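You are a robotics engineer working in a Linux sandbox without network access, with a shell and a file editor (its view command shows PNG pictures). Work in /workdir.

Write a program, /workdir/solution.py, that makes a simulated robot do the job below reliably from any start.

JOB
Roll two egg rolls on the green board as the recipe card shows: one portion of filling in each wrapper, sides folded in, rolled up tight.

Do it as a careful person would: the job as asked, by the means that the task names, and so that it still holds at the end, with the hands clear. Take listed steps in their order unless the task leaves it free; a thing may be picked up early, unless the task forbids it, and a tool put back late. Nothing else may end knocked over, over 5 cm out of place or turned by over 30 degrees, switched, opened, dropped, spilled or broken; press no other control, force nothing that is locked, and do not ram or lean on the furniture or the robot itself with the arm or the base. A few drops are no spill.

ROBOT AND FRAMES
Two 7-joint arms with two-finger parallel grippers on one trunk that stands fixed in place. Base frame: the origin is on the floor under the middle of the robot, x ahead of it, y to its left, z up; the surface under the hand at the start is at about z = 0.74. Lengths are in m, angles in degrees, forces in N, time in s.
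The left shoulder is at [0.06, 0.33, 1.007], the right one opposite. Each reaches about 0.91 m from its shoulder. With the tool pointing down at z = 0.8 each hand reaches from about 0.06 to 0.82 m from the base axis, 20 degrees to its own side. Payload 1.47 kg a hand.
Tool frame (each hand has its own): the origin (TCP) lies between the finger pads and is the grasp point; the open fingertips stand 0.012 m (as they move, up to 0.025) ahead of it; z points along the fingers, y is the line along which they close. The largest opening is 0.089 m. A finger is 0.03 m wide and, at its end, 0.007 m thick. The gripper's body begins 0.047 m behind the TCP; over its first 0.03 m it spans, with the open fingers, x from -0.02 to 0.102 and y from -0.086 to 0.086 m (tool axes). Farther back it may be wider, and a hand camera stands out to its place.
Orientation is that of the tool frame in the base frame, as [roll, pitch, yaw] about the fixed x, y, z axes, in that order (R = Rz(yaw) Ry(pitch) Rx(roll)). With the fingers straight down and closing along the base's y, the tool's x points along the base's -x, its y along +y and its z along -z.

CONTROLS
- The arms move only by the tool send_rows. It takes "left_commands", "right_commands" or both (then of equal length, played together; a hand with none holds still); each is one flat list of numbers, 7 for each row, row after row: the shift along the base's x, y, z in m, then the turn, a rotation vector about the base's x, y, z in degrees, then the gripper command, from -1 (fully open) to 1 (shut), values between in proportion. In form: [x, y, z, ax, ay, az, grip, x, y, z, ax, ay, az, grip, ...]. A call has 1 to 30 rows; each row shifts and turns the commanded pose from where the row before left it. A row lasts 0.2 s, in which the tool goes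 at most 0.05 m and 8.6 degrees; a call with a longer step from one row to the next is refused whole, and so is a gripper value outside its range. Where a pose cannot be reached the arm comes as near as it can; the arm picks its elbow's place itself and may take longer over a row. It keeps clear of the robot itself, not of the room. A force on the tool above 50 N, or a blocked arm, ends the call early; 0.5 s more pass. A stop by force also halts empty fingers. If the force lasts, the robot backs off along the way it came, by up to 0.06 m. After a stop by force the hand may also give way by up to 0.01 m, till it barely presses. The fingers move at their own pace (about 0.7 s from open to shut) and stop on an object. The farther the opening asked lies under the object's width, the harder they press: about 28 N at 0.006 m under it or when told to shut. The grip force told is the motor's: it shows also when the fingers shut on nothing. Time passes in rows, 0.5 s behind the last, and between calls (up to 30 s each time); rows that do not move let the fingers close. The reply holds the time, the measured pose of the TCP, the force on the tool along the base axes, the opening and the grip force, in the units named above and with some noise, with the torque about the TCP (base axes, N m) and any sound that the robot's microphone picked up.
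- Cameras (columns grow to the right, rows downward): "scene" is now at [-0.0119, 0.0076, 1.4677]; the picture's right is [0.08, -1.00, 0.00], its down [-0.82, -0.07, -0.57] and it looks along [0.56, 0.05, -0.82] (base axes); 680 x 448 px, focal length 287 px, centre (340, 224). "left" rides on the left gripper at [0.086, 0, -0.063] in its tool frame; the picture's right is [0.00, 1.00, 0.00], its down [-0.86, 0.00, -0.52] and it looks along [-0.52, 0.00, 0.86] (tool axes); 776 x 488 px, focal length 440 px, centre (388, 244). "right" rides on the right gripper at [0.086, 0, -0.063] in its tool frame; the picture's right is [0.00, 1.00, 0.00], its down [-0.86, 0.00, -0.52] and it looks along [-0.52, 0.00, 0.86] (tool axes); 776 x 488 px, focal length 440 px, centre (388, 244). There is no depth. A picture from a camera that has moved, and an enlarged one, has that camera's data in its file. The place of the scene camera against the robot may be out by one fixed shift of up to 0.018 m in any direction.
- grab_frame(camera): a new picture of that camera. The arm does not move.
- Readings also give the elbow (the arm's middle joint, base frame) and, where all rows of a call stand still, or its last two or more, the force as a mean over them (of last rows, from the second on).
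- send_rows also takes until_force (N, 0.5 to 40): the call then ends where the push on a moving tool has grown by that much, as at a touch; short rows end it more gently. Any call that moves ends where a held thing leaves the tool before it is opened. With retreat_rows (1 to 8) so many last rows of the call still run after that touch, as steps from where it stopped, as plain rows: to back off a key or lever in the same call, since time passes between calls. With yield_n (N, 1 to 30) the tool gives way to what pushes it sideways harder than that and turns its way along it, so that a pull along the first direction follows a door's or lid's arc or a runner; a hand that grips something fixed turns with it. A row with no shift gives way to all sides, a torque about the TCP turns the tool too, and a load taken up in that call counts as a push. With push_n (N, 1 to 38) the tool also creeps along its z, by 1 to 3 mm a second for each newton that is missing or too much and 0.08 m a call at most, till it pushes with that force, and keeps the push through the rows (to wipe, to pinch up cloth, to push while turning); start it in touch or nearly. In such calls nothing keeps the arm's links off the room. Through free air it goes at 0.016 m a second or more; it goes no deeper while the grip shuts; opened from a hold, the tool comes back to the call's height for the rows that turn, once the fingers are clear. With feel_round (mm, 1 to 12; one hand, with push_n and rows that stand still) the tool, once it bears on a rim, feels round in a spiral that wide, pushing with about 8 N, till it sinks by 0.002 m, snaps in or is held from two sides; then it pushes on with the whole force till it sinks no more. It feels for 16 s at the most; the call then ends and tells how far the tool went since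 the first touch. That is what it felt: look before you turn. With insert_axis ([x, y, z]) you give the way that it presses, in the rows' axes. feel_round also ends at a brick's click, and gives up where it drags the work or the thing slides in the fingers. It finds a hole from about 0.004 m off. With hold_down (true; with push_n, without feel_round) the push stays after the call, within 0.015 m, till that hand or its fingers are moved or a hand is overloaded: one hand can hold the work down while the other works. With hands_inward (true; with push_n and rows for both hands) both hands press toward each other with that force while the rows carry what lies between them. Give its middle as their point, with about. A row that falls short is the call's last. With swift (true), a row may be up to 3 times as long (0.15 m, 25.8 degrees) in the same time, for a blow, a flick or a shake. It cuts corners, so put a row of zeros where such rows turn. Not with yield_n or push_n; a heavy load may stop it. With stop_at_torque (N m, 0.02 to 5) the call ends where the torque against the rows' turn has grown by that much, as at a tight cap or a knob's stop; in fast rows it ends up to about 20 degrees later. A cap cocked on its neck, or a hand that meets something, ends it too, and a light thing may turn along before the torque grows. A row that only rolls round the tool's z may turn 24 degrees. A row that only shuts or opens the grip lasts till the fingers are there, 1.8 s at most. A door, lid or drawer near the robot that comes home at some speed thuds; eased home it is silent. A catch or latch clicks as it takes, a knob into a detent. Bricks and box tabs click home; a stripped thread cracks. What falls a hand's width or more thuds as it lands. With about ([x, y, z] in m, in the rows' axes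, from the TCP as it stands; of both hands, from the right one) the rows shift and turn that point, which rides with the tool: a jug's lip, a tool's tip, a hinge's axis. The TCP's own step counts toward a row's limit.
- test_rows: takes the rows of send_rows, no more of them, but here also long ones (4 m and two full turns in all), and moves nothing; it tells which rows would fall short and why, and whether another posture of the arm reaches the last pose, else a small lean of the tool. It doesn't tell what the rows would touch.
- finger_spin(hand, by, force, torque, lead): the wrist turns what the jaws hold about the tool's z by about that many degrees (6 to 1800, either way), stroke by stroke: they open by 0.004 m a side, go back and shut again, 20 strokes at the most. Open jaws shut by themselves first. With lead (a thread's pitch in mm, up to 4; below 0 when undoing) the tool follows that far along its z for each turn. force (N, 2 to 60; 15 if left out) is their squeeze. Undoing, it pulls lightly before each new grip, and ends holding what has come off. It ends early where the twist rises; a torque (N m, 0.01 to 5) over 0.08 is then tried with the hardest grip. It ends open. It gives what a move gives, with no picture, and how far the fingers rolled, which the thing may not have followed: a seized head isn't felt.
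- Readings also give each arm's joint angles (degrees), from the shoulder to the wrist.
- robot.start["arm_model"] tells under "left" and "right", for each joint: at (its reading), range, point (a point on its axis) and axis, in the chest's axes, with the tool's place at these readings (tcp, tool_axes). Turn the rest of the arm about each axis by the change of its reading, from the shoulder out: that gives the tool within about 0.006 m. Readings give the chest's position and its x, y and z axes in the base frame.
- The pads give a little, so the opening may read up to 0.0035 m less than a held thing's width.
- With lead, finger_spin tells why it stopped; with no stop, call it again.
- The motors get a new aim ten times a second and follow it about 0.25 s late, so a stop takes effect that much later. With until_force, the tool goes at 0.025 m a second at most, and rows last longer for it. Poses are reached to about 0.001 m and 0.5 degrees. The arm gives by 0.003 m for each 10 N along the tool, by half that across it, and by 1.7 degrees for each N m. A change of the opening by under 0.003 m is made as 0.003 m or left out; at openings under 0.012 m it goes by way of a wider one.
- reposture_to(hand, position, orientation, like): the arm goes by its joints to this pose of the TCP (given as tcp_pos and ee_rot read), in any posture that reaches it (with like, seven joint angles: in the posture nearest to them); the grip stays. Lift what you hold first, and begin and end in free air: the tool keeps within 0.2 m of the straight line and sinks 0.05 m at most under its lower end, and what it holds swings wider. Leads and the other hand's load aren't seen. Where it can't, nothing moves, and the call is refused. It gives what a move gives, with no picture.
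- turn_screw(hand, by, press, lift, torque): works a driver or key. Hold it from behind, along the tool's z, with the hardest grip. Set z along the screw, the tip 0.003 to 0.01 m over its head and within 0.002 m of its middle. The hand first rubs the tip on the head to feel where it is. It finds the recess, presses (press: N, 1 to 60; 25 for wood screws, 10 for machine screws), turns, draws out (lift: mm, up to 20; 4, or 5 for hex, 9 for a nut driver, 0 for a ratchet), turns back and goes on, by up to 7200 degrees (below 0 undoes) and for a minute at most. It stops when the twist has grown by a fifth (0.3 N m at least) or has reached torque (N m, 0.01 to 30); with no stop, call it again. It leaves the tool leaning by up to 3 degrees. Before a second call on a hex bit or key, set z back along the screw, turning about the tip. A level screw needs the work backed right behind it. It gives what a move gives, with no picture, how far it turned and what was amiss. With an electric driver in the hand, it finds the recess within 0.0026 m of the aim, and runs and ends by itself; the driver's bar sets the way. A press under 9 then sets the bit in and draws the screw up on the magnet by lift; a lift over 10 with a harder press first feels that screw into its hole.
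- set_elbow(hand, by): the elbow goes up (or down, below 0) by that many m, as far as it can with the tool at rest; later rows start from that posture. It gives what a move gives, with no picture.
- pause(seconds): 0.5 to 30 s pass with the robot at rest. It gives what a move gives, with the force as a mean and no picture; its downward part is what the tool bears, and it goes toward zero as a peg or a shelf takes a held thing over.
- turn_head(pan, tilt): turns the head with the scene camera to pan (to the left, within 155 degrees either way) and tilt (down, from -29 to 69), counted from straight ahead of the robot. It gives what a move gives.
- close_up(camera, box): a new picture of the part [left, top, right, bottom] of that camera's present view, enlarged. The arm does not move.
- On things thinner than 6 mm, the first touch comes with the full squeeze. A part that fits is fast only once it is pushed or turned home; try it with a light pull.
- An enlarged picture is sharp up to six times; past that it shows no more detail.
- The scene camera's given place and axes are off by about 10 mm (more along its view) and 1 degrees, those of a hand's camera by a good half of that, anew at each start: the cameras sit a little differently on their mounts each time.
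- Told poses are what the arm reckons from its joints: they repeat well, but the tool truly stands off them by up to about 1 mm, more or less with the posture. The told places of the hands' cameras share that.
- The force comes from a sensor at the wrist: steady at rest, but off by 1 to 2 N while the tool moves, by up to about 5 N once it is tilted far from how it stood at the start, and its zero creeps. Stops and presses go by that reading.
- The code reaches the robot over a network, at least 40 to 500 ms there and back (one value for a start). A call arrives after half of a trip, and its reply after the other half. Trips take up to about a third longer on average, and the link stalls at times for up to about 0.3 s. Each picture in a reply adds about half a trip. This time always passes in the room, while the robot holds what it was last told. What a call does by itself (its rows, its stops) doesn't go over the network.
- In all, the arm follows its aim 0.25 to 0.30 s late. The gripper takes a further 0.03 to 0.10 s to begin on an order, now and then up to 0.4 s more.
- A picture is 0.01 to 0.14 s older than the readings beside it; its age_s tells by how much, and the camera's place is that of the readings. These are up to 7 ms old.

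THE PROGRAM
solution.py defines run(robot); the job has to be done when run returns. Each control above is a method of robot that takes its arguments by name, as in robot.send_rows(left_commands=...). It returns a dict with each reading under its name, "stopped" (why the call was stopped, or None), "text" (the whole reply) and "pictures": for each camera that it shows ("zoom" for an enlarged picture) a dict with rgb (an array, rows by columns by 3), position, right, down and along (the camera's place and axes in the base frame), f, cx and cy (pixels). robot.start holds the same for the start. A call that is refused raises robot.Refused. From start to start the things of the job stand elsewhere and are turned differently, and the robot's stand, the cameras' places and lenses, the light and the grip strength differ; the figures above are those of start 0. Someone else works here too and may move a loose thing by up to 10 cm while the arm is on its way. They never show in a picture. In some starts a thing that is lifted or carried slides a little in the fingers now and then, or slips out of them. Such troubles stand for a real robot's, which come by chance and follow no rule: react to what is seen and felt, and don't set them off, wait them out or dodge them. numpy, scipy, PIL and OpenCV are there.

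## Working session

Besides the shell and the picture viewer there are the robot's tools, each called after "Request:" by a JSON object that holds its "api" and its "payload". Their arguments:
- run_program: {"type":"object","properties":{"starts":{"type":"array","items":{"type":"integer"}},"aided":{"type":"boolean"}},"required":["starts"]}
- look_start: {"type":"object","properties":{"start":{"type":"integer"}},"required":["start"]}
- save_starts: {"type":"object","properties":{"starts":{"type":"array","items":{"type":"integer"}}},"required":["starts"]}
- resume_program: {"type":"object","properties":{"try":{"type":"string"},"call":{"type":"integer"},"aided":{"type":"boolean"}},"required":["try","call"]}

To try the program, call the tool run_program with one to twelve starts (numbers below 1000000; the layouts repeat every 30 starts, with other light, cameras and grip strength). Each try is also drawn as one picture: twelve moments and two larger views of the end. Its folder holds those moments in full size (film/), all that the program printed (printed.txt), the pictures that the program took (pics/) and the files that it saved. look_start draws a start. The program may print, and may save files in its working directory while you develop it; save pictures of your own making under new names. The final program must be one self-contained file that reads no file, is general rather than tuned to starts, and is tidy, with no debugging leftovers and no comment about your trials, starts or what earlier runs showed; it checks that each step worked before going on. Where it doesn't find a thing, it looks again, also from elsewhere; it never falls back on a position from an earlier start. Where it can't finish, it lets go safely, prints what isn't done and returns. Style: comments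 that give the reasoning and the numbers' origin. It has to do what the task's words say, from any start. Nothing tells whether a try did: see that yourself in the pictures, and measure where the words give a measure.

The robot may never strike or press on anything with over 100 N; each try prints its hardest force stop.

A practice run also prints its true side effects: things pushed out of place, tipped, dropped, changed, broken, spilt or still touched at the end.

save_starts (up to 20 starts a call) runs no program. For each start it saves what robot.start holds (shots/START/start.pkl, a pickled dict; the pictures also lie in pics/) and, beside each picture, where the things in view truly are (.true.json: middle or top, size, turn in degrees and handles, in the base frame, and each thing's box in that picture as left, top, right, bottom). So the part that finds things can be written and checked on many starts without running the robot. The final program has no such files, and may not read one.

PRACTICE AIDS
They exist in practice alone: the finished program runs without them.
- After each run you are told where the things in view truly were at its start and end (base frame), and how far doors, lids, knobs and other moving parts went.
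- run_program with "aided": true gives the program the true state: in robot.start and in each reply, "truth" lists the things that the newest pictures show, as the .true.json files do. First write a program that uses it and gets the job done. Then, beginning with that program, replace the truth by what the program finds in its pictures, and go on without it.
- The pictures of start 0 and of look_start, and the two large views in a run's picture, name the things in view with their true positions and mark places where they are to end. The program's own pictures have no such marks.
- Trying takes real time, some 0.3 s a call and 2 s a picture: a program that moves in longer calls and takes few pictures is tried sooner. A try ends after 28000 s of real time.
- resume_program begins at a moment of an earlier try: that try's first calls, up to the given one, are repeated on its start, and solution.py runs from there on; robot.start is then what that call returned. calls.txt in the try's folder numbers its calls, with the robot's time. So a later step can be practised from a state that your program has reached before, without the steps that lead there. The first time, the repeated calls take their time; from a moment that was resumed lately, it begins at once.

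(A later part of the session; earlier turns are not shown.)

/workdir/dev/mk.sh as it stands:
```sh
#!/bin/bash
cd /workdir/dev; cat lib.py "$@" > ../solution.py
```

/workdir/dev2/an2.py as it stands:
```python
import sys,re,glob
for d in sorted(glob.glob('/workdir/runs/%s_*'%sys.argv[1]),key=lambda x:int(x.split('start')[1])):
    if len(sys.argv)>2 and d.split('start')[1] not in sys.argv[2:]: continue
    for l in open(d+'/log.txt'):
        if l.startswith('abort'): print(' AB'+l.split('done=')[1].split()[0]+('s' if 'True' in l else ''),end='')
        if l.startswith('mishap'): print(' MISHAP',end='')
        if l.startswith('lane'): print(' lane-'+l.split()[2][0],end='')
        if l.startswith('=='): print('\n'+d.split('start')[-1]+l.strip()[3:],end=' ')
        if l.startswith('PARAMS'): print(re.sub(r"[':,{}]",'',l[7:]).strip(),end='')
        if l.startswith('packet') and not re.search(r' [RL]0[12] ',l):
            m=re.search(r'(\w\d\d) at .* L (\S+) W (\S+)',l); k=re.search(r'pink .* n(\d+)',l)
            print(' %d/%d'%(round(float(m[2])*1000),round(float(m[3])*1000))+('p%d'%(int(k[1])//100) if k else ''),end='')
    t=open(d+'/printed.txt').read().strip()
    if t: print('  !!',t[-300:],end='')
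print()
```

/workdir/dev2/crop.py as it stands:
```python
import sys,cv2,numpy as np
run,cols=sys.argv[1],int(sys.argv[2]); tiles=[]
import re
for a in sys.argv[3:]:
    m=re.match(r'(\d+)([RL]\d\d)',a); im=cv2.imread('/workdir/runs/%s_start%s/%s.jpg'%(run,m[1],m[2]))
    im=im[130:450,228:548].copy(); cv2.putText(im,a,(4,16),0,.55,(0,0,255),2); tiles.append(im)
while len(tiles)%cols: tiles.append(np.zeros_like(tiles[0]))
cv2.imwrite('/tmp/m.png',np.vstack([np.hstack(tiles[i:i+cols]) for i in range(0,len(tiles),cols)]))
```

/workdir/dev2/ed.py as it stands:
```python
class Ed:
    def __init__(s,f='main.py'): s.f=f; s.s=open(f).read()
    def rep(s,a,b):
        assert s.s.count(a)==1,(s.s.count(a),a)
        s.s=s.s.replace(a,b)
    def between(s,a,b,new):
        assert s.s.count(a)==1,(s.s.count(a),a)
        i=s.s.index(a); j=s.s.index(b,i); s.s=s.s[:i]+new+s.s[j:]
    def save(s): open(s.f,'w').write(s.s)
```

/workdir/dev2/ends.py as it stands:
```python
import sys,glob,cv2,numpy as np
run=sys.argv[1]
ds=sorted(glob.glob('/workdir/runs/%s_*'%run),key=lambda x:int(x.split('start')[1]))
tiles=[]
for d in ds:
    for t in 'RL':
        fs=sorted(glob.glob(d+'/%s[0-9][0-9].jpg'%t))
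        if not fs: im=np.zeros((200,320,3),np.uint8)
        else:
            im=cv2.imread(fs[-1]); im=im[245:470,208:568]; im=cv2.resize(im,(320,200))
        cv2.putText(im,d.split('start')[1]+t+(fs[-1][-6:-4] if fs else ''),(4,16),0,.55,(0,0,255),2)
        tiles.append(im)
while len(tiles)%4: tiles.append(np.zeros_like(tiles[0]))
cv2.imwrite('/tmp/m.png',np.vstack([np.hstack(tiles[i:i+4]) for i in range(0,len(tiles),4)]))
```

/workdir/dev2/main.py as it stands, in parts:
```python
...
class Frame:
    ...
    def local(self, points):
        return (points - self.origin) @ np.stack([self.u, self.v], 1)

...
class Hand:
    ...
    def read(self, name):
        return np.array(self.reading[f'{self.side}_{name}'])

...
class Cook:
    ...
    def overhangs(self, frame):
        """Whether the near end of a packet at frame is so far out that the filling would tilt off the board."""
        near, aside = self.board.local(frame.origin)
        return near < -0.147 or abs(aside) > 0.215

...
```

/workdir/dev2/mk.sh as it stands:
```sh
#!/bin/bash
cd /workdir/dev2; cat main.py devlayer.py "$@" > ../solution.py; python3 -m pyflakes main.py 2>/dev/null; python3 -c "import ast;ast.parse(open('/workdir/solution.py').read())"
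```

```bash
cd /workdir/dev2; python3 - <<'E'
from ed import Ed
e=Ed()
e.rep("return near < -0.147 or","return near < -0.15 or")
e.rep('''            within = room[0] - 0.005 < self.board.local(goal.origin)[1] < room[1] and not self.overhangs(goal)
''','''            near, aside = self.board.local(goal.origin)
            within = near > -0.143 and room[0] - 0.005 < aside < room[1]
''')
e.save()
E
python3 crop.py 088 4 221R02 221R03 221R04 221R05 210R02 210R03 210R04 210R05 211L02 211L03 211L04 211L05; grep -h '^packet.* [RL]02' ../runs/088*/log.txt | sed 's/.*core/core/' | cut -c1-200; grep -h '^tuck' ../runs/088*/log.txt | cut -c1-100
```

```text
core [0.023, 0.001] skew -2 tilt 0 | far [0.21, 0.0] top 0.055 open 0.51 ears [[-0.01, 0.021, 0.055], [-0.009, -0.021, 0.054]]
core [0.026, 0.0] skew -2 tilt 0 | far [0.211, 0.0] top 0.054 open 0.52 ears [[-0.013, 0.021, 0.054], [-0.012, -0.018, 0.052]]
core [0.024, -0.001] skew -3 tilt 0 | far [0.21, -0.001] top 0.056 open 0.51 ears [[-0.01, 0.023, 0.056], [-0.01, -0.026, 0.055]]
core [0.025, -0.001] skew -3 tilt 0 | far [0.21, -0.001] top 0.057 open 0.52 ears [[-0.01, 0.026, 0.057], [-0.012, -0.019, 0.052]]
core [0.024, -0.001] skew 0 tilt 0 | far [0.21, -0.0] top 0.052 open 0.51 ears [[-0.014, 0.017, 0.052], [-0.01, -0.018, 0.052]]
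core [-0.004, -0.001] skew 22 tilt 20 | far [0.158, 0.069] top 0.055 open 0.51 ears [[-0.04, 0.016, 0.04], [-0.008, -0.025, 0.055]]
core [0.026, -0.001] skew -1 tilt 0 | far [0.213, -0.001] top 0.056 open 0.52 ears [[-0.01, 0.024, 0.056], [-0.007, -0.035, 0.054]]
core [0.025, -0.001] skew -1 tilt 0 | far [0.213, -0.001] top 0.055 open 0.52 ears [[-0.01, 0.022, 0.055], [-0.012, -0.016, 0.05]]
core [0.025, 0.0] skew -2 tilt 0 | far [0.211, -0.0] top 0.056 open 0.51 ears [[-0.013, 0.014, 0.05], [-0.011, -0.027, 0.056]]
core [0.024, 0.001] skew -1 tilt 0 | far [0.211, 0.0] top 0.055 open 0.52 ears [[-0.012, 0.02, 0.055], [-0.01, -0.024, 0.054]]
core [0.025, 0.001] skew -2 tilt 0 | far [0.213, 0.001] top 0.054 open 0.51 ears [[-0.013, 0.016, 0.05], [-0.011, -0.022, 0.054]]
core [0.024, 0.0] skew 0 tilt 0 | far [0.212, -0.001] top 0.051 open 0.51 ears [[-0.012, 0.018, 0.051], [-0.011, -0.016, 0.05]]
core [0.022, 0.001] skew -1 tilt 0 | far [0.21, -0.0] top 0.055 open 0.51 ears [[-0.009, 0.023, 0.055], [-0.01, -0.018, 0.052]]
core [0.024, 0.0] skew -0 tilt 0 | far [0.211, -0.0] top 0.054 open 0.51 ears [[-0.012, 0.018, 0.051], [-0.007, -0.027, 0.054]]
core [0.025, -0.0] skew -1 tilt 0 | far [0.21, 0.0] top 0.057 open 0.51 ears [[-0.012, 0.02, 0.055], [-0.009, -0.028, 0.057]]
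core [0.026, 0.001] skew -2 tilt 0 | far [0.21, -0.0] top 0.056 open 0.52 ears [[-0.014, 0.022, 0.056], [-0.011, -0.021, 0.055]]
core [0.027, 0.001] skew -3 tilt 0 | far [0.212, 0.0] top 0.055 open 0.51 ears [[-0.012, 0.021, 0.055], [-0.012, -0.019, 0.052]]
core [0.025, 0.002] skew -1 tilt 0 | far [0.212, 0.001] top 0.058 open 0.52 ears [[-0.007, 0.027, 0.058], [-0.01, -0.021, 0.053]]
core [0.026, 0.001] skew -1 tilt 0 | far [0.214, -0.0] top 0.056 open 0.51 ears [[-0.009, 0.023, 0.056], [-0.007, -0.037, 0.051]]
core [0.026, -0.0] skew -0 tilt 0 | far [0.214, -0.001] top 0.055 open 0.52 ears [[-0.01, 0.024, 0.055], [-0.009, -0.023, 0.052]]
core [0.024, 0.001] skew -2 tilt 0 | far [0.211, 0.0] top 0.052 open 0.51 ears [[-0.012, 0.017, 0.05], [-0.006, -0.042, 0.052]]
core [0.027, -0.0] skew -1 tilt 0 | far [0.214, -0.0] top 0.054 open 0.52 ears [[-0.012, 0.021, 0.054], [-0.011, -0.016, 0.051]]
core [0.025, 0.001] skew -1 tilt 0 | far [0.211, 0.0] top 0.057 open 0.51 ears [[-0.01, 0.021, 0.055], [-0.009, -0.031, 0.057]]
core [0.023, 0.001] skew -3 tilt 1 | far [0.21, -0.002] top 0.057 open 0.51 ears [[-0.012, 0.015, 0.05], [-0.007, -0.034, 0.057]]
tuck #107 height=0.0036443395536990275 force=[-0.8  0.5  5.8]
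tuck #208 height=0.0025612822207788932 force=[-1.2 -1.2  7.7]
tuck #113 height=0.004151878773908324 force=[-1.   0.1  1.7]
tuck #205 height=0.002676453218312891 force=[-2.5  0.3 10.5]
tuck #127 height=0.004303836109791237 force=[-0.9  0.3  2.1]
tuck #239 height=0.003651221557346429 force=[-2.6 -1.2  3.1]
tuck #109 height=0.0031674893592767983 force=[-2.2  1.3  7.4]
tuck #200 height=0.0038824227975151615 force=[-1.7 -0.1  3.5]
tuck #115 height=0.0034989046344741093 force=[-1.6  0.7  7.7]
tuck #205 height=0.0032823701535198424 force=[-2.   0.8  6.5]
tuck #112 height=0.0022249773491523905 force=[-1.1  0.1  2.1]
tuck #204 height=0.0034576549623106523 force=[-0.8  0.2  3.1]
tuck #108 height=0.0035931893172628238 force=[-3.5  2.5 14.6]
tuck #202 height=0.003649356534780601 force=[-2.1 -1.1  6.8]
tuck #98 height=0.006832075043099128 force=[-0.7 -0.4  1.5]
tuck #191 height=0.004548292483437577 force=[-0.7 -0.2  2.3]
tuck #111 height=0.0023770440481175603 force=[-3.6 -2.9 17. ]
tuck #227 height=0.0018715405101025206 force=[-2.6 -2.6 11.8]
tuck #97 height=0.003933788963954021 force=[-1.2  0.3  2.9]
tuck #203 height=0.0038585191708858657 force=[-1.4 -2.2  8.8]
tuck #97 height=0.00297140601262047 force=[-2.4  0.3  6.7]
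tuck #189 height=0.003284696663962361 force=[-2.  -0.6  9.8]
tuck #101 height=0.0027360395331089693 force=[-1.4  1.2  6.3]
tuck #207 height=0.0021386919174369856 force=[-1.2 -1.   8.5]
```

View /tmp/m.png

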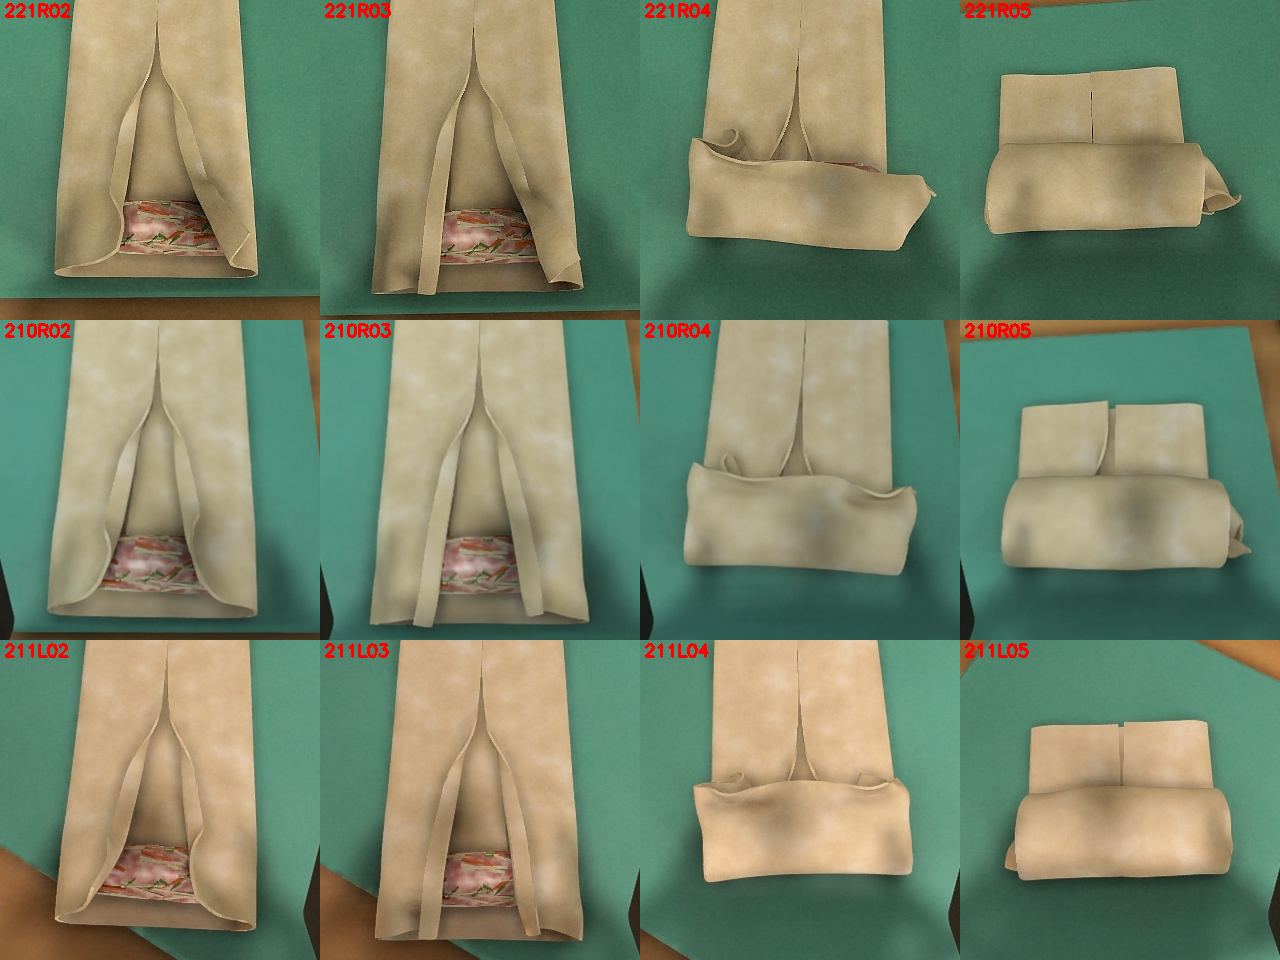

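```bash
cd /workdir/dev2; cat x_u.py; ./mk.sh x_u.py; python3 undef.py main.py; python3 - <<'E'
s=open('ends.py').read()
s=s.replace("        if not fs: im","        if t=='L' and len(fs)>1: fs=fs[:-1]\n        if not fs: im")
open('ends.py','w').write(s)
E
```

```text
DevCook.watch = False
undefined set()
attrs set()
unused {'__init__', 'run', '_'}
```

Request:
{"api": "run_program", "payload": {"starts": [212,182,185,242,159,223,224,193,194,240,241,243], "aided": true}}

```text
start 212: the program ran to its end; ended at 553 s after 290 calls; force stops 0; side effects: none; picture: runs/089_start212/film.png
truly, at the start (base frame, m): square wrapper middle [0.566, 0.341, 0.753], its own corners [[0.456, 0.447, 0.753], [0.46, 0.232, 0.753], [0.675, 0.236, 0.753], [0.671, 0.451, 0.753]], 100% lying open; square wrapper middle [0.57, 0.091, 0.753], its own corners [[0.461, 0.197, 0.753], [0.465, -0.018, 0.753], [0.68, -0.014, 0.753], [0.676, 0.201, 0.753]], 100% lying open; pork filling portion middle [0.496, -0.154, 0.756], turned -91.0 degrees; pork filling portion middle [0.566, -0.156, 0.756], turned -91.0 degrees; square filling dish middle [0.531, -0.155, 0.746], turned -91.0 degrees; green rolling board middle [0.568, 0.216, 0.746], turned -89.0 degrees; recipe card middle [0.86, 0.28, 0.873], turned -95.0 degrees; mini egg roll middle [0.49, -0.41, 0.757], turned 0.0 degrees
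truly, at the end (base frame, m): square wrapper middle [0.617, 0.323, 0.773], its own corners [[0.625, 0.352, 0.773], [0.644, 0.299, 0.768], [0.618, 0.34, 0.754], [0.62, 0.326, 0.757]], 13% lying open; square wrapper middle [0.665, 0.05, 0.771], its own corners [[0.688, 0.079, 0.771], [0.682, 0.019, 0.77], [0.67, 0.053, 0.754], [0.669, 0.056, 0.754]], 13% lying open; mini egg roll middle [0.49, -0.514, 0.757], turned 0.0 degrees; mini egg roll middle [0.49, -0.566, 0.757], turned 0.0 degrees; mini egg roll middle [0.49, -0.462, 0.757], turned 0.0 degrees; rack leg middle [0.48, -0.7, 0.783], turned -90.0 degrees; mini egg roll middle [0.49, -0.41, 0.757], turned 0.0 degrees; rack leg middle [0.48, -0.74, 0.783], turned -90.0 degrees; small baking sheet middle [0.55, -0.488, 0.745], turned -90.0 degrees; leg block middle [0.48, -0.76, 0.75], turned -90.0 degrees; mini egg roll middle [0.61, -0.514, 0.757], turned 0.0 degrees; mini egg roll middle [0.61, -0.566, 0.757], turned 0.0 degrees; mini egg roll middle [0.61, -0.462, 0.757], turned 0.0 degrees; mini egg roll middle [0.61, -0.41, 0.757], turned 0.0 degrees

start 182: the program ran to its end; ended at 573 s after 281 calls; force stops 0; side effects: none; picture: runs/089_start182/film.png
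truly, at the start (base frame, m): square wrapper middle [0.566, 0.341, 0.753], its own corners [[0.456, 0.447, 0.753], [0.46, 0.232, 0.753], [0.675, 0.236, 0.753], [0.671, 0.451, 0.753]], 100% lying open; square wrapper middle [0.57, 0.091, 0.753], its own corners [[0.461, 0.197, 0.753], [0.465, -0.018, 0.753], [0.68, -0.014, 0.753], [0.676, 0.201, 0.753]], 100% lying open; pork filling portion middle [0.496, -0.154, 0.756], turned -91.0 degrees; pork filling portion middle [0.566, -0.156, 0.756], turned -91.0 degrees; square filling dish middle [0.531, -0.155, 0.746], turned -91.0 degrees; green rolling board middle [0.568, 0.216, 0.746], turned -89.0 degrees; mini egg roll middle [0.49, -0.41, 0.757], turned 0.0 degrees; mini egg roll middle [0.61, -0.41, 0.757], turned 0.0 degrees; mini egg roll middle [0.49, -0.462, 0.757], turned 0.0 degrees
truly, at the end (base frame, m): square wrapper middle [0.621, 0.328, 0.77], its own corners [[0.617, 0.375, 0.778], [0.659, 0.298, 0.774], [0.636, 0.34, 0.755], [0.634, 0.341, 0.755]], 13% lying open; square wrapper middle [0.652, 0.047, 0.77], its own corners [[0.672, 0.088, 0.766], [0.671, 0.019, 0.763], [0.652, 0.044, 0.753], [0.65, 0.049, 0.753]], 13% lying open; mini egg roll middle [0.49, -0.514, 0.757], turned 0.0 degrees; mini egg roll middle [0.49, -0.566, 0.757], turned 0.0 degrees; mini egg roll middle [0.49, -0.462, 0.757], turned 0.0 degrees; rack leg middle [0.48, -0.7, 0.783], turned -90.0 degrees; mini egg roll middle [0.49, -0.41, 0.757], turned 0.0 degrees; rack leg middle [0.48, -0.74, 0.783], turned -90.0 degrees; small baking sheet middle [0.55, -0.488, 0.745], turned -90.0 degrees; leg block middle [0.48, -0.76, 0.75], turned -90.0 degrees; mini egg roll middle [0.61, -0.514, 0.757], turned 0.0 degrees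; mini egg roll middle [0.61, -0.566, 0.757], turned 0.0 degrees; mini egg roll middle [0.61, -0.462, 0.757], turned 0.0 degrees; mini egg roll middle [0.61, -0.41, 0.757], turned 0.0 degrees

start 185: the program ran to its end; ended at 465 s after 246 calls; force stops 0; side effects: none; picture: runs/089_start185/film.png
truly, at the start (base frame, m): square wrapper middle [0.566, 0.349, 0.753], its own corners [[0.462, 0.459, 0.753], [0.456, 0.244, 0.753], [0.671, 0.238, 0.753], [0.677, 0.453, 0.753]], 100% lying open; square wrapper middle [0.559, 0.099, 0.753], its own corners [[0.455, 0.209, 0.753], [0.448, -0.005, 0.753], [0.663, -0.012, 0.753], [0.67, 0.203, 0.753]], 100% lying open; pork filling portion middle [0.538, -0.166, 0.756], turned -112.0 degrees; pork filling portion middle [0.603, -0.191, 0.756], turned -112.0 degrees; square filling dish middle [0.57, -0.178, 0.746], turned -112.0 degrees; green rolling board middle [0.563, 0.224, 0.746], turned -92.0 degrees; mini egg roll middle [0.54, -0.46, 0.757], turned 0.0 degrees
truly, at the end (base frame, m): square wrapper middle [0.611, 0.308, 0.771], its own corners [[0.612, 0.348, 0.78], [0.643, 0.278, 0.777], [0.625, 0.314, 0.755], [0.614, 0.334, 0.758]], 12% lying open; square wrapper middle [0.643, 0.049, 0.771], its own corners [[0.666, 0.083, 0.767], [0.651, 0.003, 0.758], [0.645, 0.046, 0.753], [0.644, 0.049, 0.753]], 13% lying open; mini egg roll middle [0.54, -0.512, 0.757], turned 0.0 degrees; mini egg roll middle [0.54, -0.564, 0.757], turned 0.0 degrees; mini egg roll middle [0.54, -0.46, 0.757], turned 0.0 degrees; mini egg roll middle [0.54, -0.616, 0.757], turned 0.0 degrees; small baking sheet middle [0.6, -0.538, 0.745], turned -90.0 degrees

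start 242: the program ran to its end; ended at 530 s after 248 calls; force stops 0; side effects: none; picture: runs/089_start242/film.png
truly, at the start (base frame, m): square wrapper middle [0.566, 0.341, 0.753], its own corners [[0.456, 0.447, 0.753], [0.46, 0.232, 0.753], [0.675, 0.236, 0.753], [0.671, 0.451, 0.753]], 100% lying open; square wrapper middle [0.57, 0.091, 0.753], its own corners [[0.461, 0.197, 0.753], [0.465, -0.018, 0.753], [0.68, -0.014, 0.753], [0.676, 0.201, 0.753]], 100% lying open; pork filling portion middle [0.496, -0.154, 0.756], turned -91.0 degrees; pork filling portion middle [0.566, -0.156, 0.756], turned -91.0 degrees; square filling dish middle [0.531, -0.155, 0.746], turned -91.0 degrees; green rolling board middle [0.568, 0.216, 0.746], turned -89.0 degrees; mini egg roll middle [0.49, -0.41, 0.757], turned 0.0 degrees; mini egg roll middle [0.61, -0.41, 0.757], turned 0.0 degrees; mini egg roll middle [0.49, -0.462, 0.757], turned 0.0 degrees
truly, at the end (base frame, m): square wrapper middle [0.622, 0.332, 0.771], its own corners [[0.623, 0.371, 0.78], [0.652, 0.314, 0.779], [0.632, 0.341, 0.755], [0.628, 0.343, 0.755]], 13% lying open; square wrapper middle [0.65, 0.051, 0.771], its own corners [[0.67, 0.093, 0.777], [0.669, 0.02, 0.766], [0.66, 0.052, 0.754], [0.661, 0.054, 0.755]], 13% lying open; mini egg roll middle [0.49, -0.514, 0.757], turned 0.0 degrees; mini egg roll middle [0.49, -0.566, 0.757], turned 0.0 degrees; mini egg roll middle [0.49, -0.462, 0.757], turned 0.0 degrees; rack leg middle [0.48, -0.7, 0.783], turned -90.0 degrees; mini egg roll middle [0.49, -0.41, 0.757], turned 0.0 degrees; small baking sheet middle [0.55, -0.488, 0.745], turned -90.0 degrees; leg block middle [0.48, -0.76, 0.75], turned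 -90.0 degrees; mini egg roll middle [0.61, -0.514, 0.757], turned 0.0 degrees; mini egg roll middle [0.61, -0.566, 0.757], turned 0.0 degrees; mini egg roll middle [0.61, -0.462, 0.757], turned 0.0 degrees; mini egg roll middle [0.61, -0.41, 0.757], turned 0.0 degrees

start 159: the program ran to its end; ended at 531 s after 277 calls; force stops 0; side effects: none; picture: runs/089_start159/film.png
truly, at the start (base frame, m): square wrapper middle [0.516, 0.345, 0.753], its own corners [[0.425, 0.467, 0.753], [0.394, 0.255, 0.753], [0.607, 0.223, 0.753], [0.638, 0.436, 0.753]], 100% lying open; square wrapper middle [0.48, 0.098, 0.753], its own corners [[0.389, 0.22, 0.753], [0.358, 0.007, 0.753], [0.57, -0.024, 0.753], [0.602, 0.189, 0.753]], 100% lying open; pork filling portion middle [0.513, -0.214, 0.756], turned -110.0 degrees; pork filling portion middle [0.579, -0.238, 0.756], turned -110.0 degrees; square filling dish middle [0.546, -0.226, 0.746], turned -110.0 degrees; green rolling board middle [0.498, 0.222, 0.746], turned -98.0 degrees; mini egg roll middle [0.44, -0.46, 0.757], turned 0.0 degrees; mini egg roll middle [0.56, -0.46, 0.757], turned 0.0 degrees
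truly, at the end (base frame, m): square wrapper middle [0.556, 0.23, 0.771], its own corners [[0.565, 0.281, 0.774], [0.587, 0.187, 0.771], [0.569, 0.228, 0.755], [0.566, 0.232, 0.755]], 13% lying open; square wrapper middle [0.558, 0.04, 0.77], its own corners [[0.589, 0.086, 0.761], [0.572, 0.008, 0.765], [0.564, 0.039, 0.754], [0.561, 0.043, 0.753]], 13% lying open; pork filling portion middle [0.559, 0.229, 0.775], turned -76.0 degrees; mini egg roll middle [0.44, -0.512, 0.757], turned 0.0 degrees; mini egg roll middle [0.44, -0.564, 0.757], turned 0.0 degrees; mini egg roll middle [0.44, -0.46, 0.757], turned 0.0 degrees; mini egg roll middle [0.44, -0.616, 0.757], turned 0.0 degrees; small baking sheet middle [0.5, -0.538, 0.745], turned -90.0 degrees; mini egg roll middle [0.56, -0.512, 0.757], turned 0.0 degrees; mini egg roll middle [0.56, -0.564, 0.757], turned 0.0 degrees; mini egg roll middle [0.56, -0.46, 0.757], turned 0.0 degrees; mini egg roll middle [0.56, -0.616, 0.757], turned 0.0 degrees

start 223: the program ran to its end; ended at 814 s after 354 calls; force stops 0; side effects: none; picture: runs/089_start223/film.png
truly, at the start (base frame, m): square wrapper middle [0.377, 0.298, 0.753], its own corners [[0.253, 0.386, 0.753], [0.29, 0.174, 0.753], [0.501, 0.211, 0.753], [0.465, 0.422, 0.753]], 100% lying open; square wrapper middle [0.42, 0.052, 0.753], its own corners [[0.296, 0.139, 0.753], [0.332, -0.072, 0.753], [0.544, -0.036, 0.753], [0.507, 0.176, 0.753]], 100% lying open; pork filling portion middle [0.419, -0.268, 0.756], turned -100.0 degrees; pork filling portion middle [0.488, -0.28, 0.756], turned -100.0 degrees; green rolling board middle [0.399, 0.175, 0.746], turned -80.0 degrees; recipe card middle [0.705, 0.061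, 0.873], turned -90.0 degrees; square filling dish middle [0.454, -0.274, 0.746], turned -100.0 degrees
truly, at the end (base frame, m): square wrapper middle [0.462, 0.215, 0.771], its own corners [[0.466, 0.257, 0.775], [0.491, 0.19, 0.772], [0.474, 0.217, 0.755], [0.472, 0.219, 0.755]], 12% lying open; square wrapper middle [0.524, 0.02, 0.772], its own corners [[0.538, 0.061, 0.775], [0.548, -0.006, 0.771], [0.524, 0.015, 0.753], [0.522, 0.021, 0.753]], 13% lying open; mini egg roll middle [0.34, -0.51, 0.757], turned 0.0 degrees; mini egg roll middle [0.34, -0.562, 0.757], turned 0.0 degrees; mini egg roll middle [0.34, -0.614, 0.757], turned 0.0 degrees; mini egg roll middle [0.34, -0.666, 0.757], turned 0.0 degrees; small baking sheet middle [0.4, -0.588, 0.745], turned -90.0 degrees; mini egg roll middle [0.46, -0.51, 0.757], turned 0.0 degrees; mini egg roll middle [0.46, -0.562, 0.757], turned 0.0 degrees; mini egg roll middle [0.46, -0.614, 0.757], turned 0.0 degrees; mini egg roll middle [0.46, -0.666, 0.757], turned 0.0 degrees; rack leg middle [0.33, -0.8, 0.783], turned -90.0 degrees; rack leg middle [0.33, -0.84, 0.783], turned -90.0 degrees; square filling dish middle [0.454, -0.274, 0.746], turned -100.0 degrees; leg block middle [0.33, -0.86, 0.75], turned -90.0 degrees

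start 224: the program ran to its end; ended at 571 s after 278 calls; force stops 0; side effects: portion1 broken; picture: runs/089_start224/film.png
truly, at the start (base frame, m): square wrapper middle [0.422, 0.339, 0.753], its own corners [[0.308, 0.44, 0.753], [0.322, 0.225, 0.753], [0.536, 0.239, 0.753], [0.523, 0.453, 0.753]], 100% lying open; square wrapper middle [0.438, 0.09, 0.753], its own corners [[0.324, 0.19, 0.753], [0.338, -0.024, 0.753], [0.552, -0.011, 0.753], [0.539, 0.204, 0.753]], 100% lying open; pork filling portion middle [0.487, -0.207, 0.756], turned -59.0 degrees; pork filling portion middle [0.547, -0.17, 0.756], turned -59.0 degrees; square filling dish middle [0.517, -0.188, 0.746], turned -59.0 degrees; green rolling board middle [0.43, 0.215, 0.746], turned -86.0 degrees; recipe card middle [0.74, 0.281, 0.873], turned -94.0 degrees; mini egg roll middle [0.39, -0.46, 0.757], turned 0.0 degrees; mini egg roll middle [0.51, -0.46, 0.757], turned 0.0 degrees
truly, at the end (base frame, m): square wrapper middle [0.485, 0.308, 0.771], its own corners [[0.486, 0.361, 0.775], [0.513, 0.28, 0.763], [0.498, 0.311, 0.755], [0.495, 0.314, 0.755]], 13% lying open; square wrapper middle [0.516, 0.045, 0.771], its own corners [[0.539, 0.092, 0.775], [0.532, -0.003, 0.77], [0.529, 0.049, 0.755], [0.527, 0.051, 0.755]], 13% lying open; mini egg roll middle [0.39, -0.512, 0.757], turned 0.0 degrees; mini egg roll middle [0.39, -0.564, 0.757], turned 0.0 degrees; mini egg roll middle [0.39, -0.46, 0.757], turned 0.0 degrees; mini egg roll middle [0.39, -0.616, 0.757], turned 0.0 degrees; small baking sheet middle [0.45, -0.538, 0.745], turned -90.0 degrees; mini egg roll middle [0.51, -0.512, 0.757], turned 0.0 degrees; mini egg roll middle [0.51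, -0.564, 0.757], turned 0.0 degrees; mini egg roll middle [0.51, -0.46, 0.757], turned 0.0 degrees; mini egg roll middle [0.51, -0.616, 0.757], turned 0.0 degrees; green rolling board middle [0.43, 0.215, 0.746], turned -86.0 degrees

start 193: the program ran to its end; ended at 528 s after 253 calls; force stops 0; side effects: none; picture: runs/089_start193/film.png
truly, at the start (base frame, m): square wrapper middle [0.377, 0.298, 0.753], its own corners [[0.253, 0.386, 0.753], [0.29, 0.174, 0.753], [0.501, 0.211, 0.753], [0.465, 0.422, 0.753]], 100% lying open; square wrapper middle [0.42, 0.052, 0.753], its own corners [[0.296, 0.139, 0.753], [0.332, -0.072, 0.753], [0.544, -0.036, 0.753], [0.507, 0.176, 0.753]], 100% lying open; pork filling portion middle [0.419, -0.268, 0.756], turned -100.0 degrees; pork filling portion middle [0.488, -0.28, 0.756], turned -100.0 degrees; green rolling board middle [0.399, 0.175, 0.746], turned -80.0 degrees; square filling dish middle [0.454, -0.274, 0.746], turned -100.0 degrees; recipe card middle [0.705, 0.061, 0.873], turned -90.0 degrees; mini egg roll middle [0.46, -0.51, 0.757], turned 0.0 degrees
truly, at the end (base frame, m): square wrapper middle [0.454, 0.198, 0.77], its own corners [[0.455, 0.249, 0.781], [0.492, 0.142, 0.766], [0.478, 0.198, 0.755], [0.47, 0.219, 0.759]], 12% lying open; square wrapper middle [0.497, 0.015, 0.77], its own corners [[0.511, 0.055, 0.777], [0.525, -0.046, 0.78], [0.515, 0.022, 0.755], [0.513, 0.024, 0.755]], 13% lying open; mini egg roll middle [0.34, -0.51, 0.757], turned 0.0 degrees; mini egg roll middle [0.34, -0.562, 0.757], turned 0.0 degrees; mini egg roll middle [0.34, -0.614, 0.757], turned 0.0 degrees; mini egg roll middle [0.34, -0.666, 0.757], turned 0.0 degrees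; small baking sheet middle [0.4, -0.588, 0.745], turned -90.0 degrees; mini egg roll middle [0.46, -0.51, 0.757], turned 0.0 degrees; mini egg roll middle [0.46, -0.562, 0.757], turned 0.0 degrees; mini egg roll middle [0.46, -0.614, 0.757], turned 0.0 degrees; mini egg roll middle [0.46, -0.666, 0.757], turned 0.0 degrees; square filling dish middle [0.454, -0.274, 0.746], turned -100.0 degrees; leg block middle [0.33, -0.86, 0.75], turned -90.0 degrees

start 194: the program ran to its end; ended at 511 s after 255 calls; force stops 0; side effects: none; picture: runs/089_start194/film.png
truly, at the start (base frame, m): square wrapper middle [0.422, 0.339, 0.753], its own corners [[0.308, 0.44, 0.753], [0.322, 0.225, 0.753], [0.536, 0.239, 0.753], [0.523, 0.453, 0.753]], 100% lying open; square wrapper middle [0.438, 0.09, 0.753], its own corners [[0.324, 0.19, 0.753], [0.338, -0.024, 0.753], [0.552, -0.011, 0.753], [0.539, 0.204, 0.753]], 100% lying open; pork filling portion middle [0.487, -0.207, 0.756], turned -59.0 degrees; pork filling portion middle [0.547, -0.17, 0.756], turned -59.0 degrees; green rolling board middle [0.43, 0.215, 0.746], turned -86.0 degrees; square filling dish middle [0.517, -0.188, 0.746], turned -59.0 degrees; recipe card middle [0.74, 0.281, 0.873], turned -94.0 degrees
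truly, at the end (base frame, m): square wrapper middle [0.478, 0.321, 0.77], its own corners [[0.471, 0.369, 0.774], [0.51, 0.308, 0.771], [0.49, 0.323, 0.755], [0.485, 0.325, 0.755]], 13% lying open; square wrapper middle [0.524, 0.044, 0.77], its own corners [[0.546, 0.079, 0.774], [0.543, 0.011, 0.77], [0.532, 0.046, 0.755], [0.532, 0.051, 0.754]], 13% lying open; mini egg roll middle [0.39, -0.512, 0.757], turned 0.0 degrees; mini egg roll middle [0.39, -0.564, 0.757], turned 0.0 degrees; mini egg roll middle [0.39, -0.46, 0.757], turned 0.0 degrees; mini egg roll middle [0.39, -0.616, 0.757], turned 0.0 degrees; small baking sheet middle [0.45, -0.538, 0.745], turned -90.0 degrees; mini egg roll middle [0.51, -0.512, 0.757], turned 0.0 degrees; mini egg roll middle [0.51, -0.564, 0.757], turned 0.0 degrees; mini egg roll middle [0.51, -0.46, 0.757], turned 0.0 degrees; mini egg roll middle [0.51, -0.616, 0.757], turned 0.0 degrees; leg block middle [0.38, -0.81, 0.75], turned -90.0 degrees; green rolling board middle [0.43, 0.215, 0.746], turned -86.0 degrees

start 240: the program ran to its end; ended at 529 s after 264 calls; force stops 0; side effects: none; picture: runs/089_start240/film.png
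truly, at the start (base frame, m): square wrapper middle [0.513, 0.282, 0.753], its own corners [[0.416, 0.399, 0.753], [0.396, 0.185, 0.753], [0.61, 0.165, 0.753], [0.63, 0.379, 0.753]], 100% lying open; square wrapper middle [0.489, 0.033, 0.753], its own corners [[0.392, 0.15, 0.753], [0.372, -0.064, 0.753], [0.586, -0.084, 0.753], [0.606, 0.13, 0.753]], 100% lying open; pork filling portion middle [0.545, -0.25, 0.756], turned -67.0 degrees; pork filling portion middle [0.609, -0.223, 0.756], turned -67.0 degrees; square filling dish middle [0.577, -0.236, 0.746], turned -67.0 degrees; green rolling board middle [0.501, 0.157, 0.746], turned -95.0 degrees; mini egg roll middle [0.44, -0.51, 0.757], turned 0.0 degrees; mini egg roll middle [0.56, -0.51, 0.757], turned 0.0 degrees
truly, at the end (base frame, m): square wrapper middle [0.58, 0.244, 0.771], its own corners [[0.588, 0.293, 0.771], [0.608, 0.205, 0.764], [0.592, 0.245, 0.755], [0.589, 0.247, 0.755]], 14% lying open; square wrapper middle [0.567, -0.024, 0.77], its own corners [[0.593, 0.016, 0.765], [0.578, -0.072, 0.76], [0.571, -0.027, 0.753], [0.571, -0.005, 0.754]], 13% lying open; mini egg roll middle [0.44, -0.51, 0.757], turned 0.0 degrees; mini egg roll middle [0.44, -0.562, 0.757], turned 0.0 degrees; mini egg roll middle [0.44, -0.614, 0.757], turned 0.0 degrees; mini egg roll middle [0.44, -0.666, 0.757], turned 0.0 degrees; small baking sheet middle [0.5, -0.588, 0.745], turned -90.0 degrees; mini egg roll middle [0.56, -0.51, 0.757], turned 0.0 degrees; mini egg roll middle [0.56, -0.562, 0.757], turned 0.0 degrees; mini egg roll middle [0.56, -0.614, 0.757], turned 0.0 degrees; mini egg roll middle [0.56, -0.666, 0.757], turned 0.0 degrees; rack leg middle [0.43, -0.84, 0.783], turned -90.0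 degrees

start 241: the program ran to its end; ended at 503 s after 261 calls; force stops 0; side effects: none; picture: runs/089_start241/film.png
truly, at the start (base frame, m): square wrapper middle [0.609, 0.299, 0.753], its own corners [[0.51, 0.414, 0.753], [0.494, 0.2, 0.753], [0.709, 0.184, 0.753], [0.724, 0.399, 0.753]], 100% lying open; square wrapper middle [0.591, 0.05, 0.753], its own corners [[0.492, 0.165, 0.753], [0.476, -0.05, 0.753], [0.691, -0.065, 0.753], [0.706, 0.149, 0.753]], 100% lying open; pork filling portion middle [0.604, -0.251, 0.756], turned -98.0 degrees; pork filling portion middle [0.673, -0.26, 0.756], turned -98.0 degrees; square filling dish middle [0.639, -0.255, 0.746], turned -98.0 degrees; mini egg roll middle [0.54, -0.51, 0.757], turned 0.0 degrees; green rolling board middle [0.6, 0.175, 0.746], turned -94.0 degrees; mini egg roll middle [0.54, -0.562, 0.757], turned 0.0 degrees; mini egg roll middle [0.66, -0.51, 0.757], turned 0.0 degrees
truly, at the end (base frame, m): square wrapper middle [0.658, 0.315, 0.771], its own corners [[0.66, 0.359, 0.781], [0.704, 0.263, 0.758], [0.673, 0.324, 0.755], [0.661, 0.343, 0.758]], 13% lying open; square wrapper middle [0.657, -0.008, 0.77], its own corners [[0.681, 0.037, 0.78], [0.671, -0.04, 0.768], [0.675, -0.006, 0.755], [0.673, -0.004, 0.755]], 13% lying open; mini egg roll middle [0.54, -0.51, 0.757], turned 0.0 degrees; mini egg roll middle [0.54, -0.562, 0.757], turned 0.0 degrees; mini egg roll middle [0.54, -0.614, 0.757], turned 0.0 degrees; mini egg roll middle [0.54, -0.666, 0.757], turned 0.0 degrees; small baking sheet middle [0.6, -0.588, 0.745], turned -90.0 degrees; rack leg middle [0.53, -0.8, 0.783], turned -90.0 degrees

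start 243: the program ran to its end; ended at 488 s after 247 calls; force stops 0; side effects: none; picture: runs/089_start243/film.png
truly, at the start (base frame, m): square wrapper middle [0.618, 0.304, 0.753], its own corners [[0.522, 0.422, 0.753], [0.5, 0.208, 0.753], [0.714, 0.186, 0.753], [0.735, 0.4, 0.753]], 100% lying open; square wrapper middle [0.593, 0.055, 0.753], its own corners [[0.497, 0.173, 0.753], [0.475, -0.041, 0.753], [0.689, -0.062, 0.753], [0.711, 0.152, 0.753]], 100% lying open; pork filling portion middle [0.544, -0.242, 0.756], turned -59.0 degrees; pork filling portion middle [0.604, -0.207, 0.756], turned -59.0 degrees; square filling dish middle [0.574, -0.225, 0.746], turned -59.0 degrees; mini egg roll middle [0.54, -0.46, 0.757], turned 0.0 degrees; mini egg roll middle [0.66, -0.46, 0.757], turned 0.0 degrees; green rolling board middle [0.605, 0.18, 0.746], turned -96.0 degrees; mini egg roll middle [0.54, -0.512, 0.757], turned 0.0 degrees; mini egg roll middle [0.66, -0.512, 0.757], turned 0.0 degrees; small baking sheet middle [0.6, -0.538, 0.745], turned -90.0 degrees; mini egg roll middle [0.54, -0.564, 0.757], turned 0.0 degrees; mini egg roll middle [0.66, -0.564, 0.757], turned 0.0 degrees; mini egg roll middle [0.54, -0.616, 0.757], turned 0.0 degrees; mini egg roll middle [0.66, -0.616, 0.757], turned 0.0 degrees
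truly, at the end (base frame, m): square wrapper middle [0.672, 0.296, 0.771], its own corners [[0.679, 0.334, 0.775], [0.701, 0.274, 0.772], [0.683, 0.301, 0.755], [0.679, 0.303, 0.755]], 13% lying open; square wrapper middle [0.668, -0.003, 0.77], its own corners [[0.695, 0.033, 0.774], [0.679, -0.043, 0.768], [0.681, -0.003, 0.755], [0.679, 0.002, 0.755]], 13% lying open; mini egg roll middle [0.54, -0.512, 0.757], turned 0.0 degrees; mini egg roll middle [0.54, -0.564, 0.757], turned 0.0 degrees; mini egg roll middle [0.54, -0.46, 0.757], turned 0.0 degrees; mini egg roll middle [0.54, -0.616, 0.757], turned 0.0 degrees; small baking sheet middle [0.6, -0.538, 0.745], turned -90.0 degrees
```

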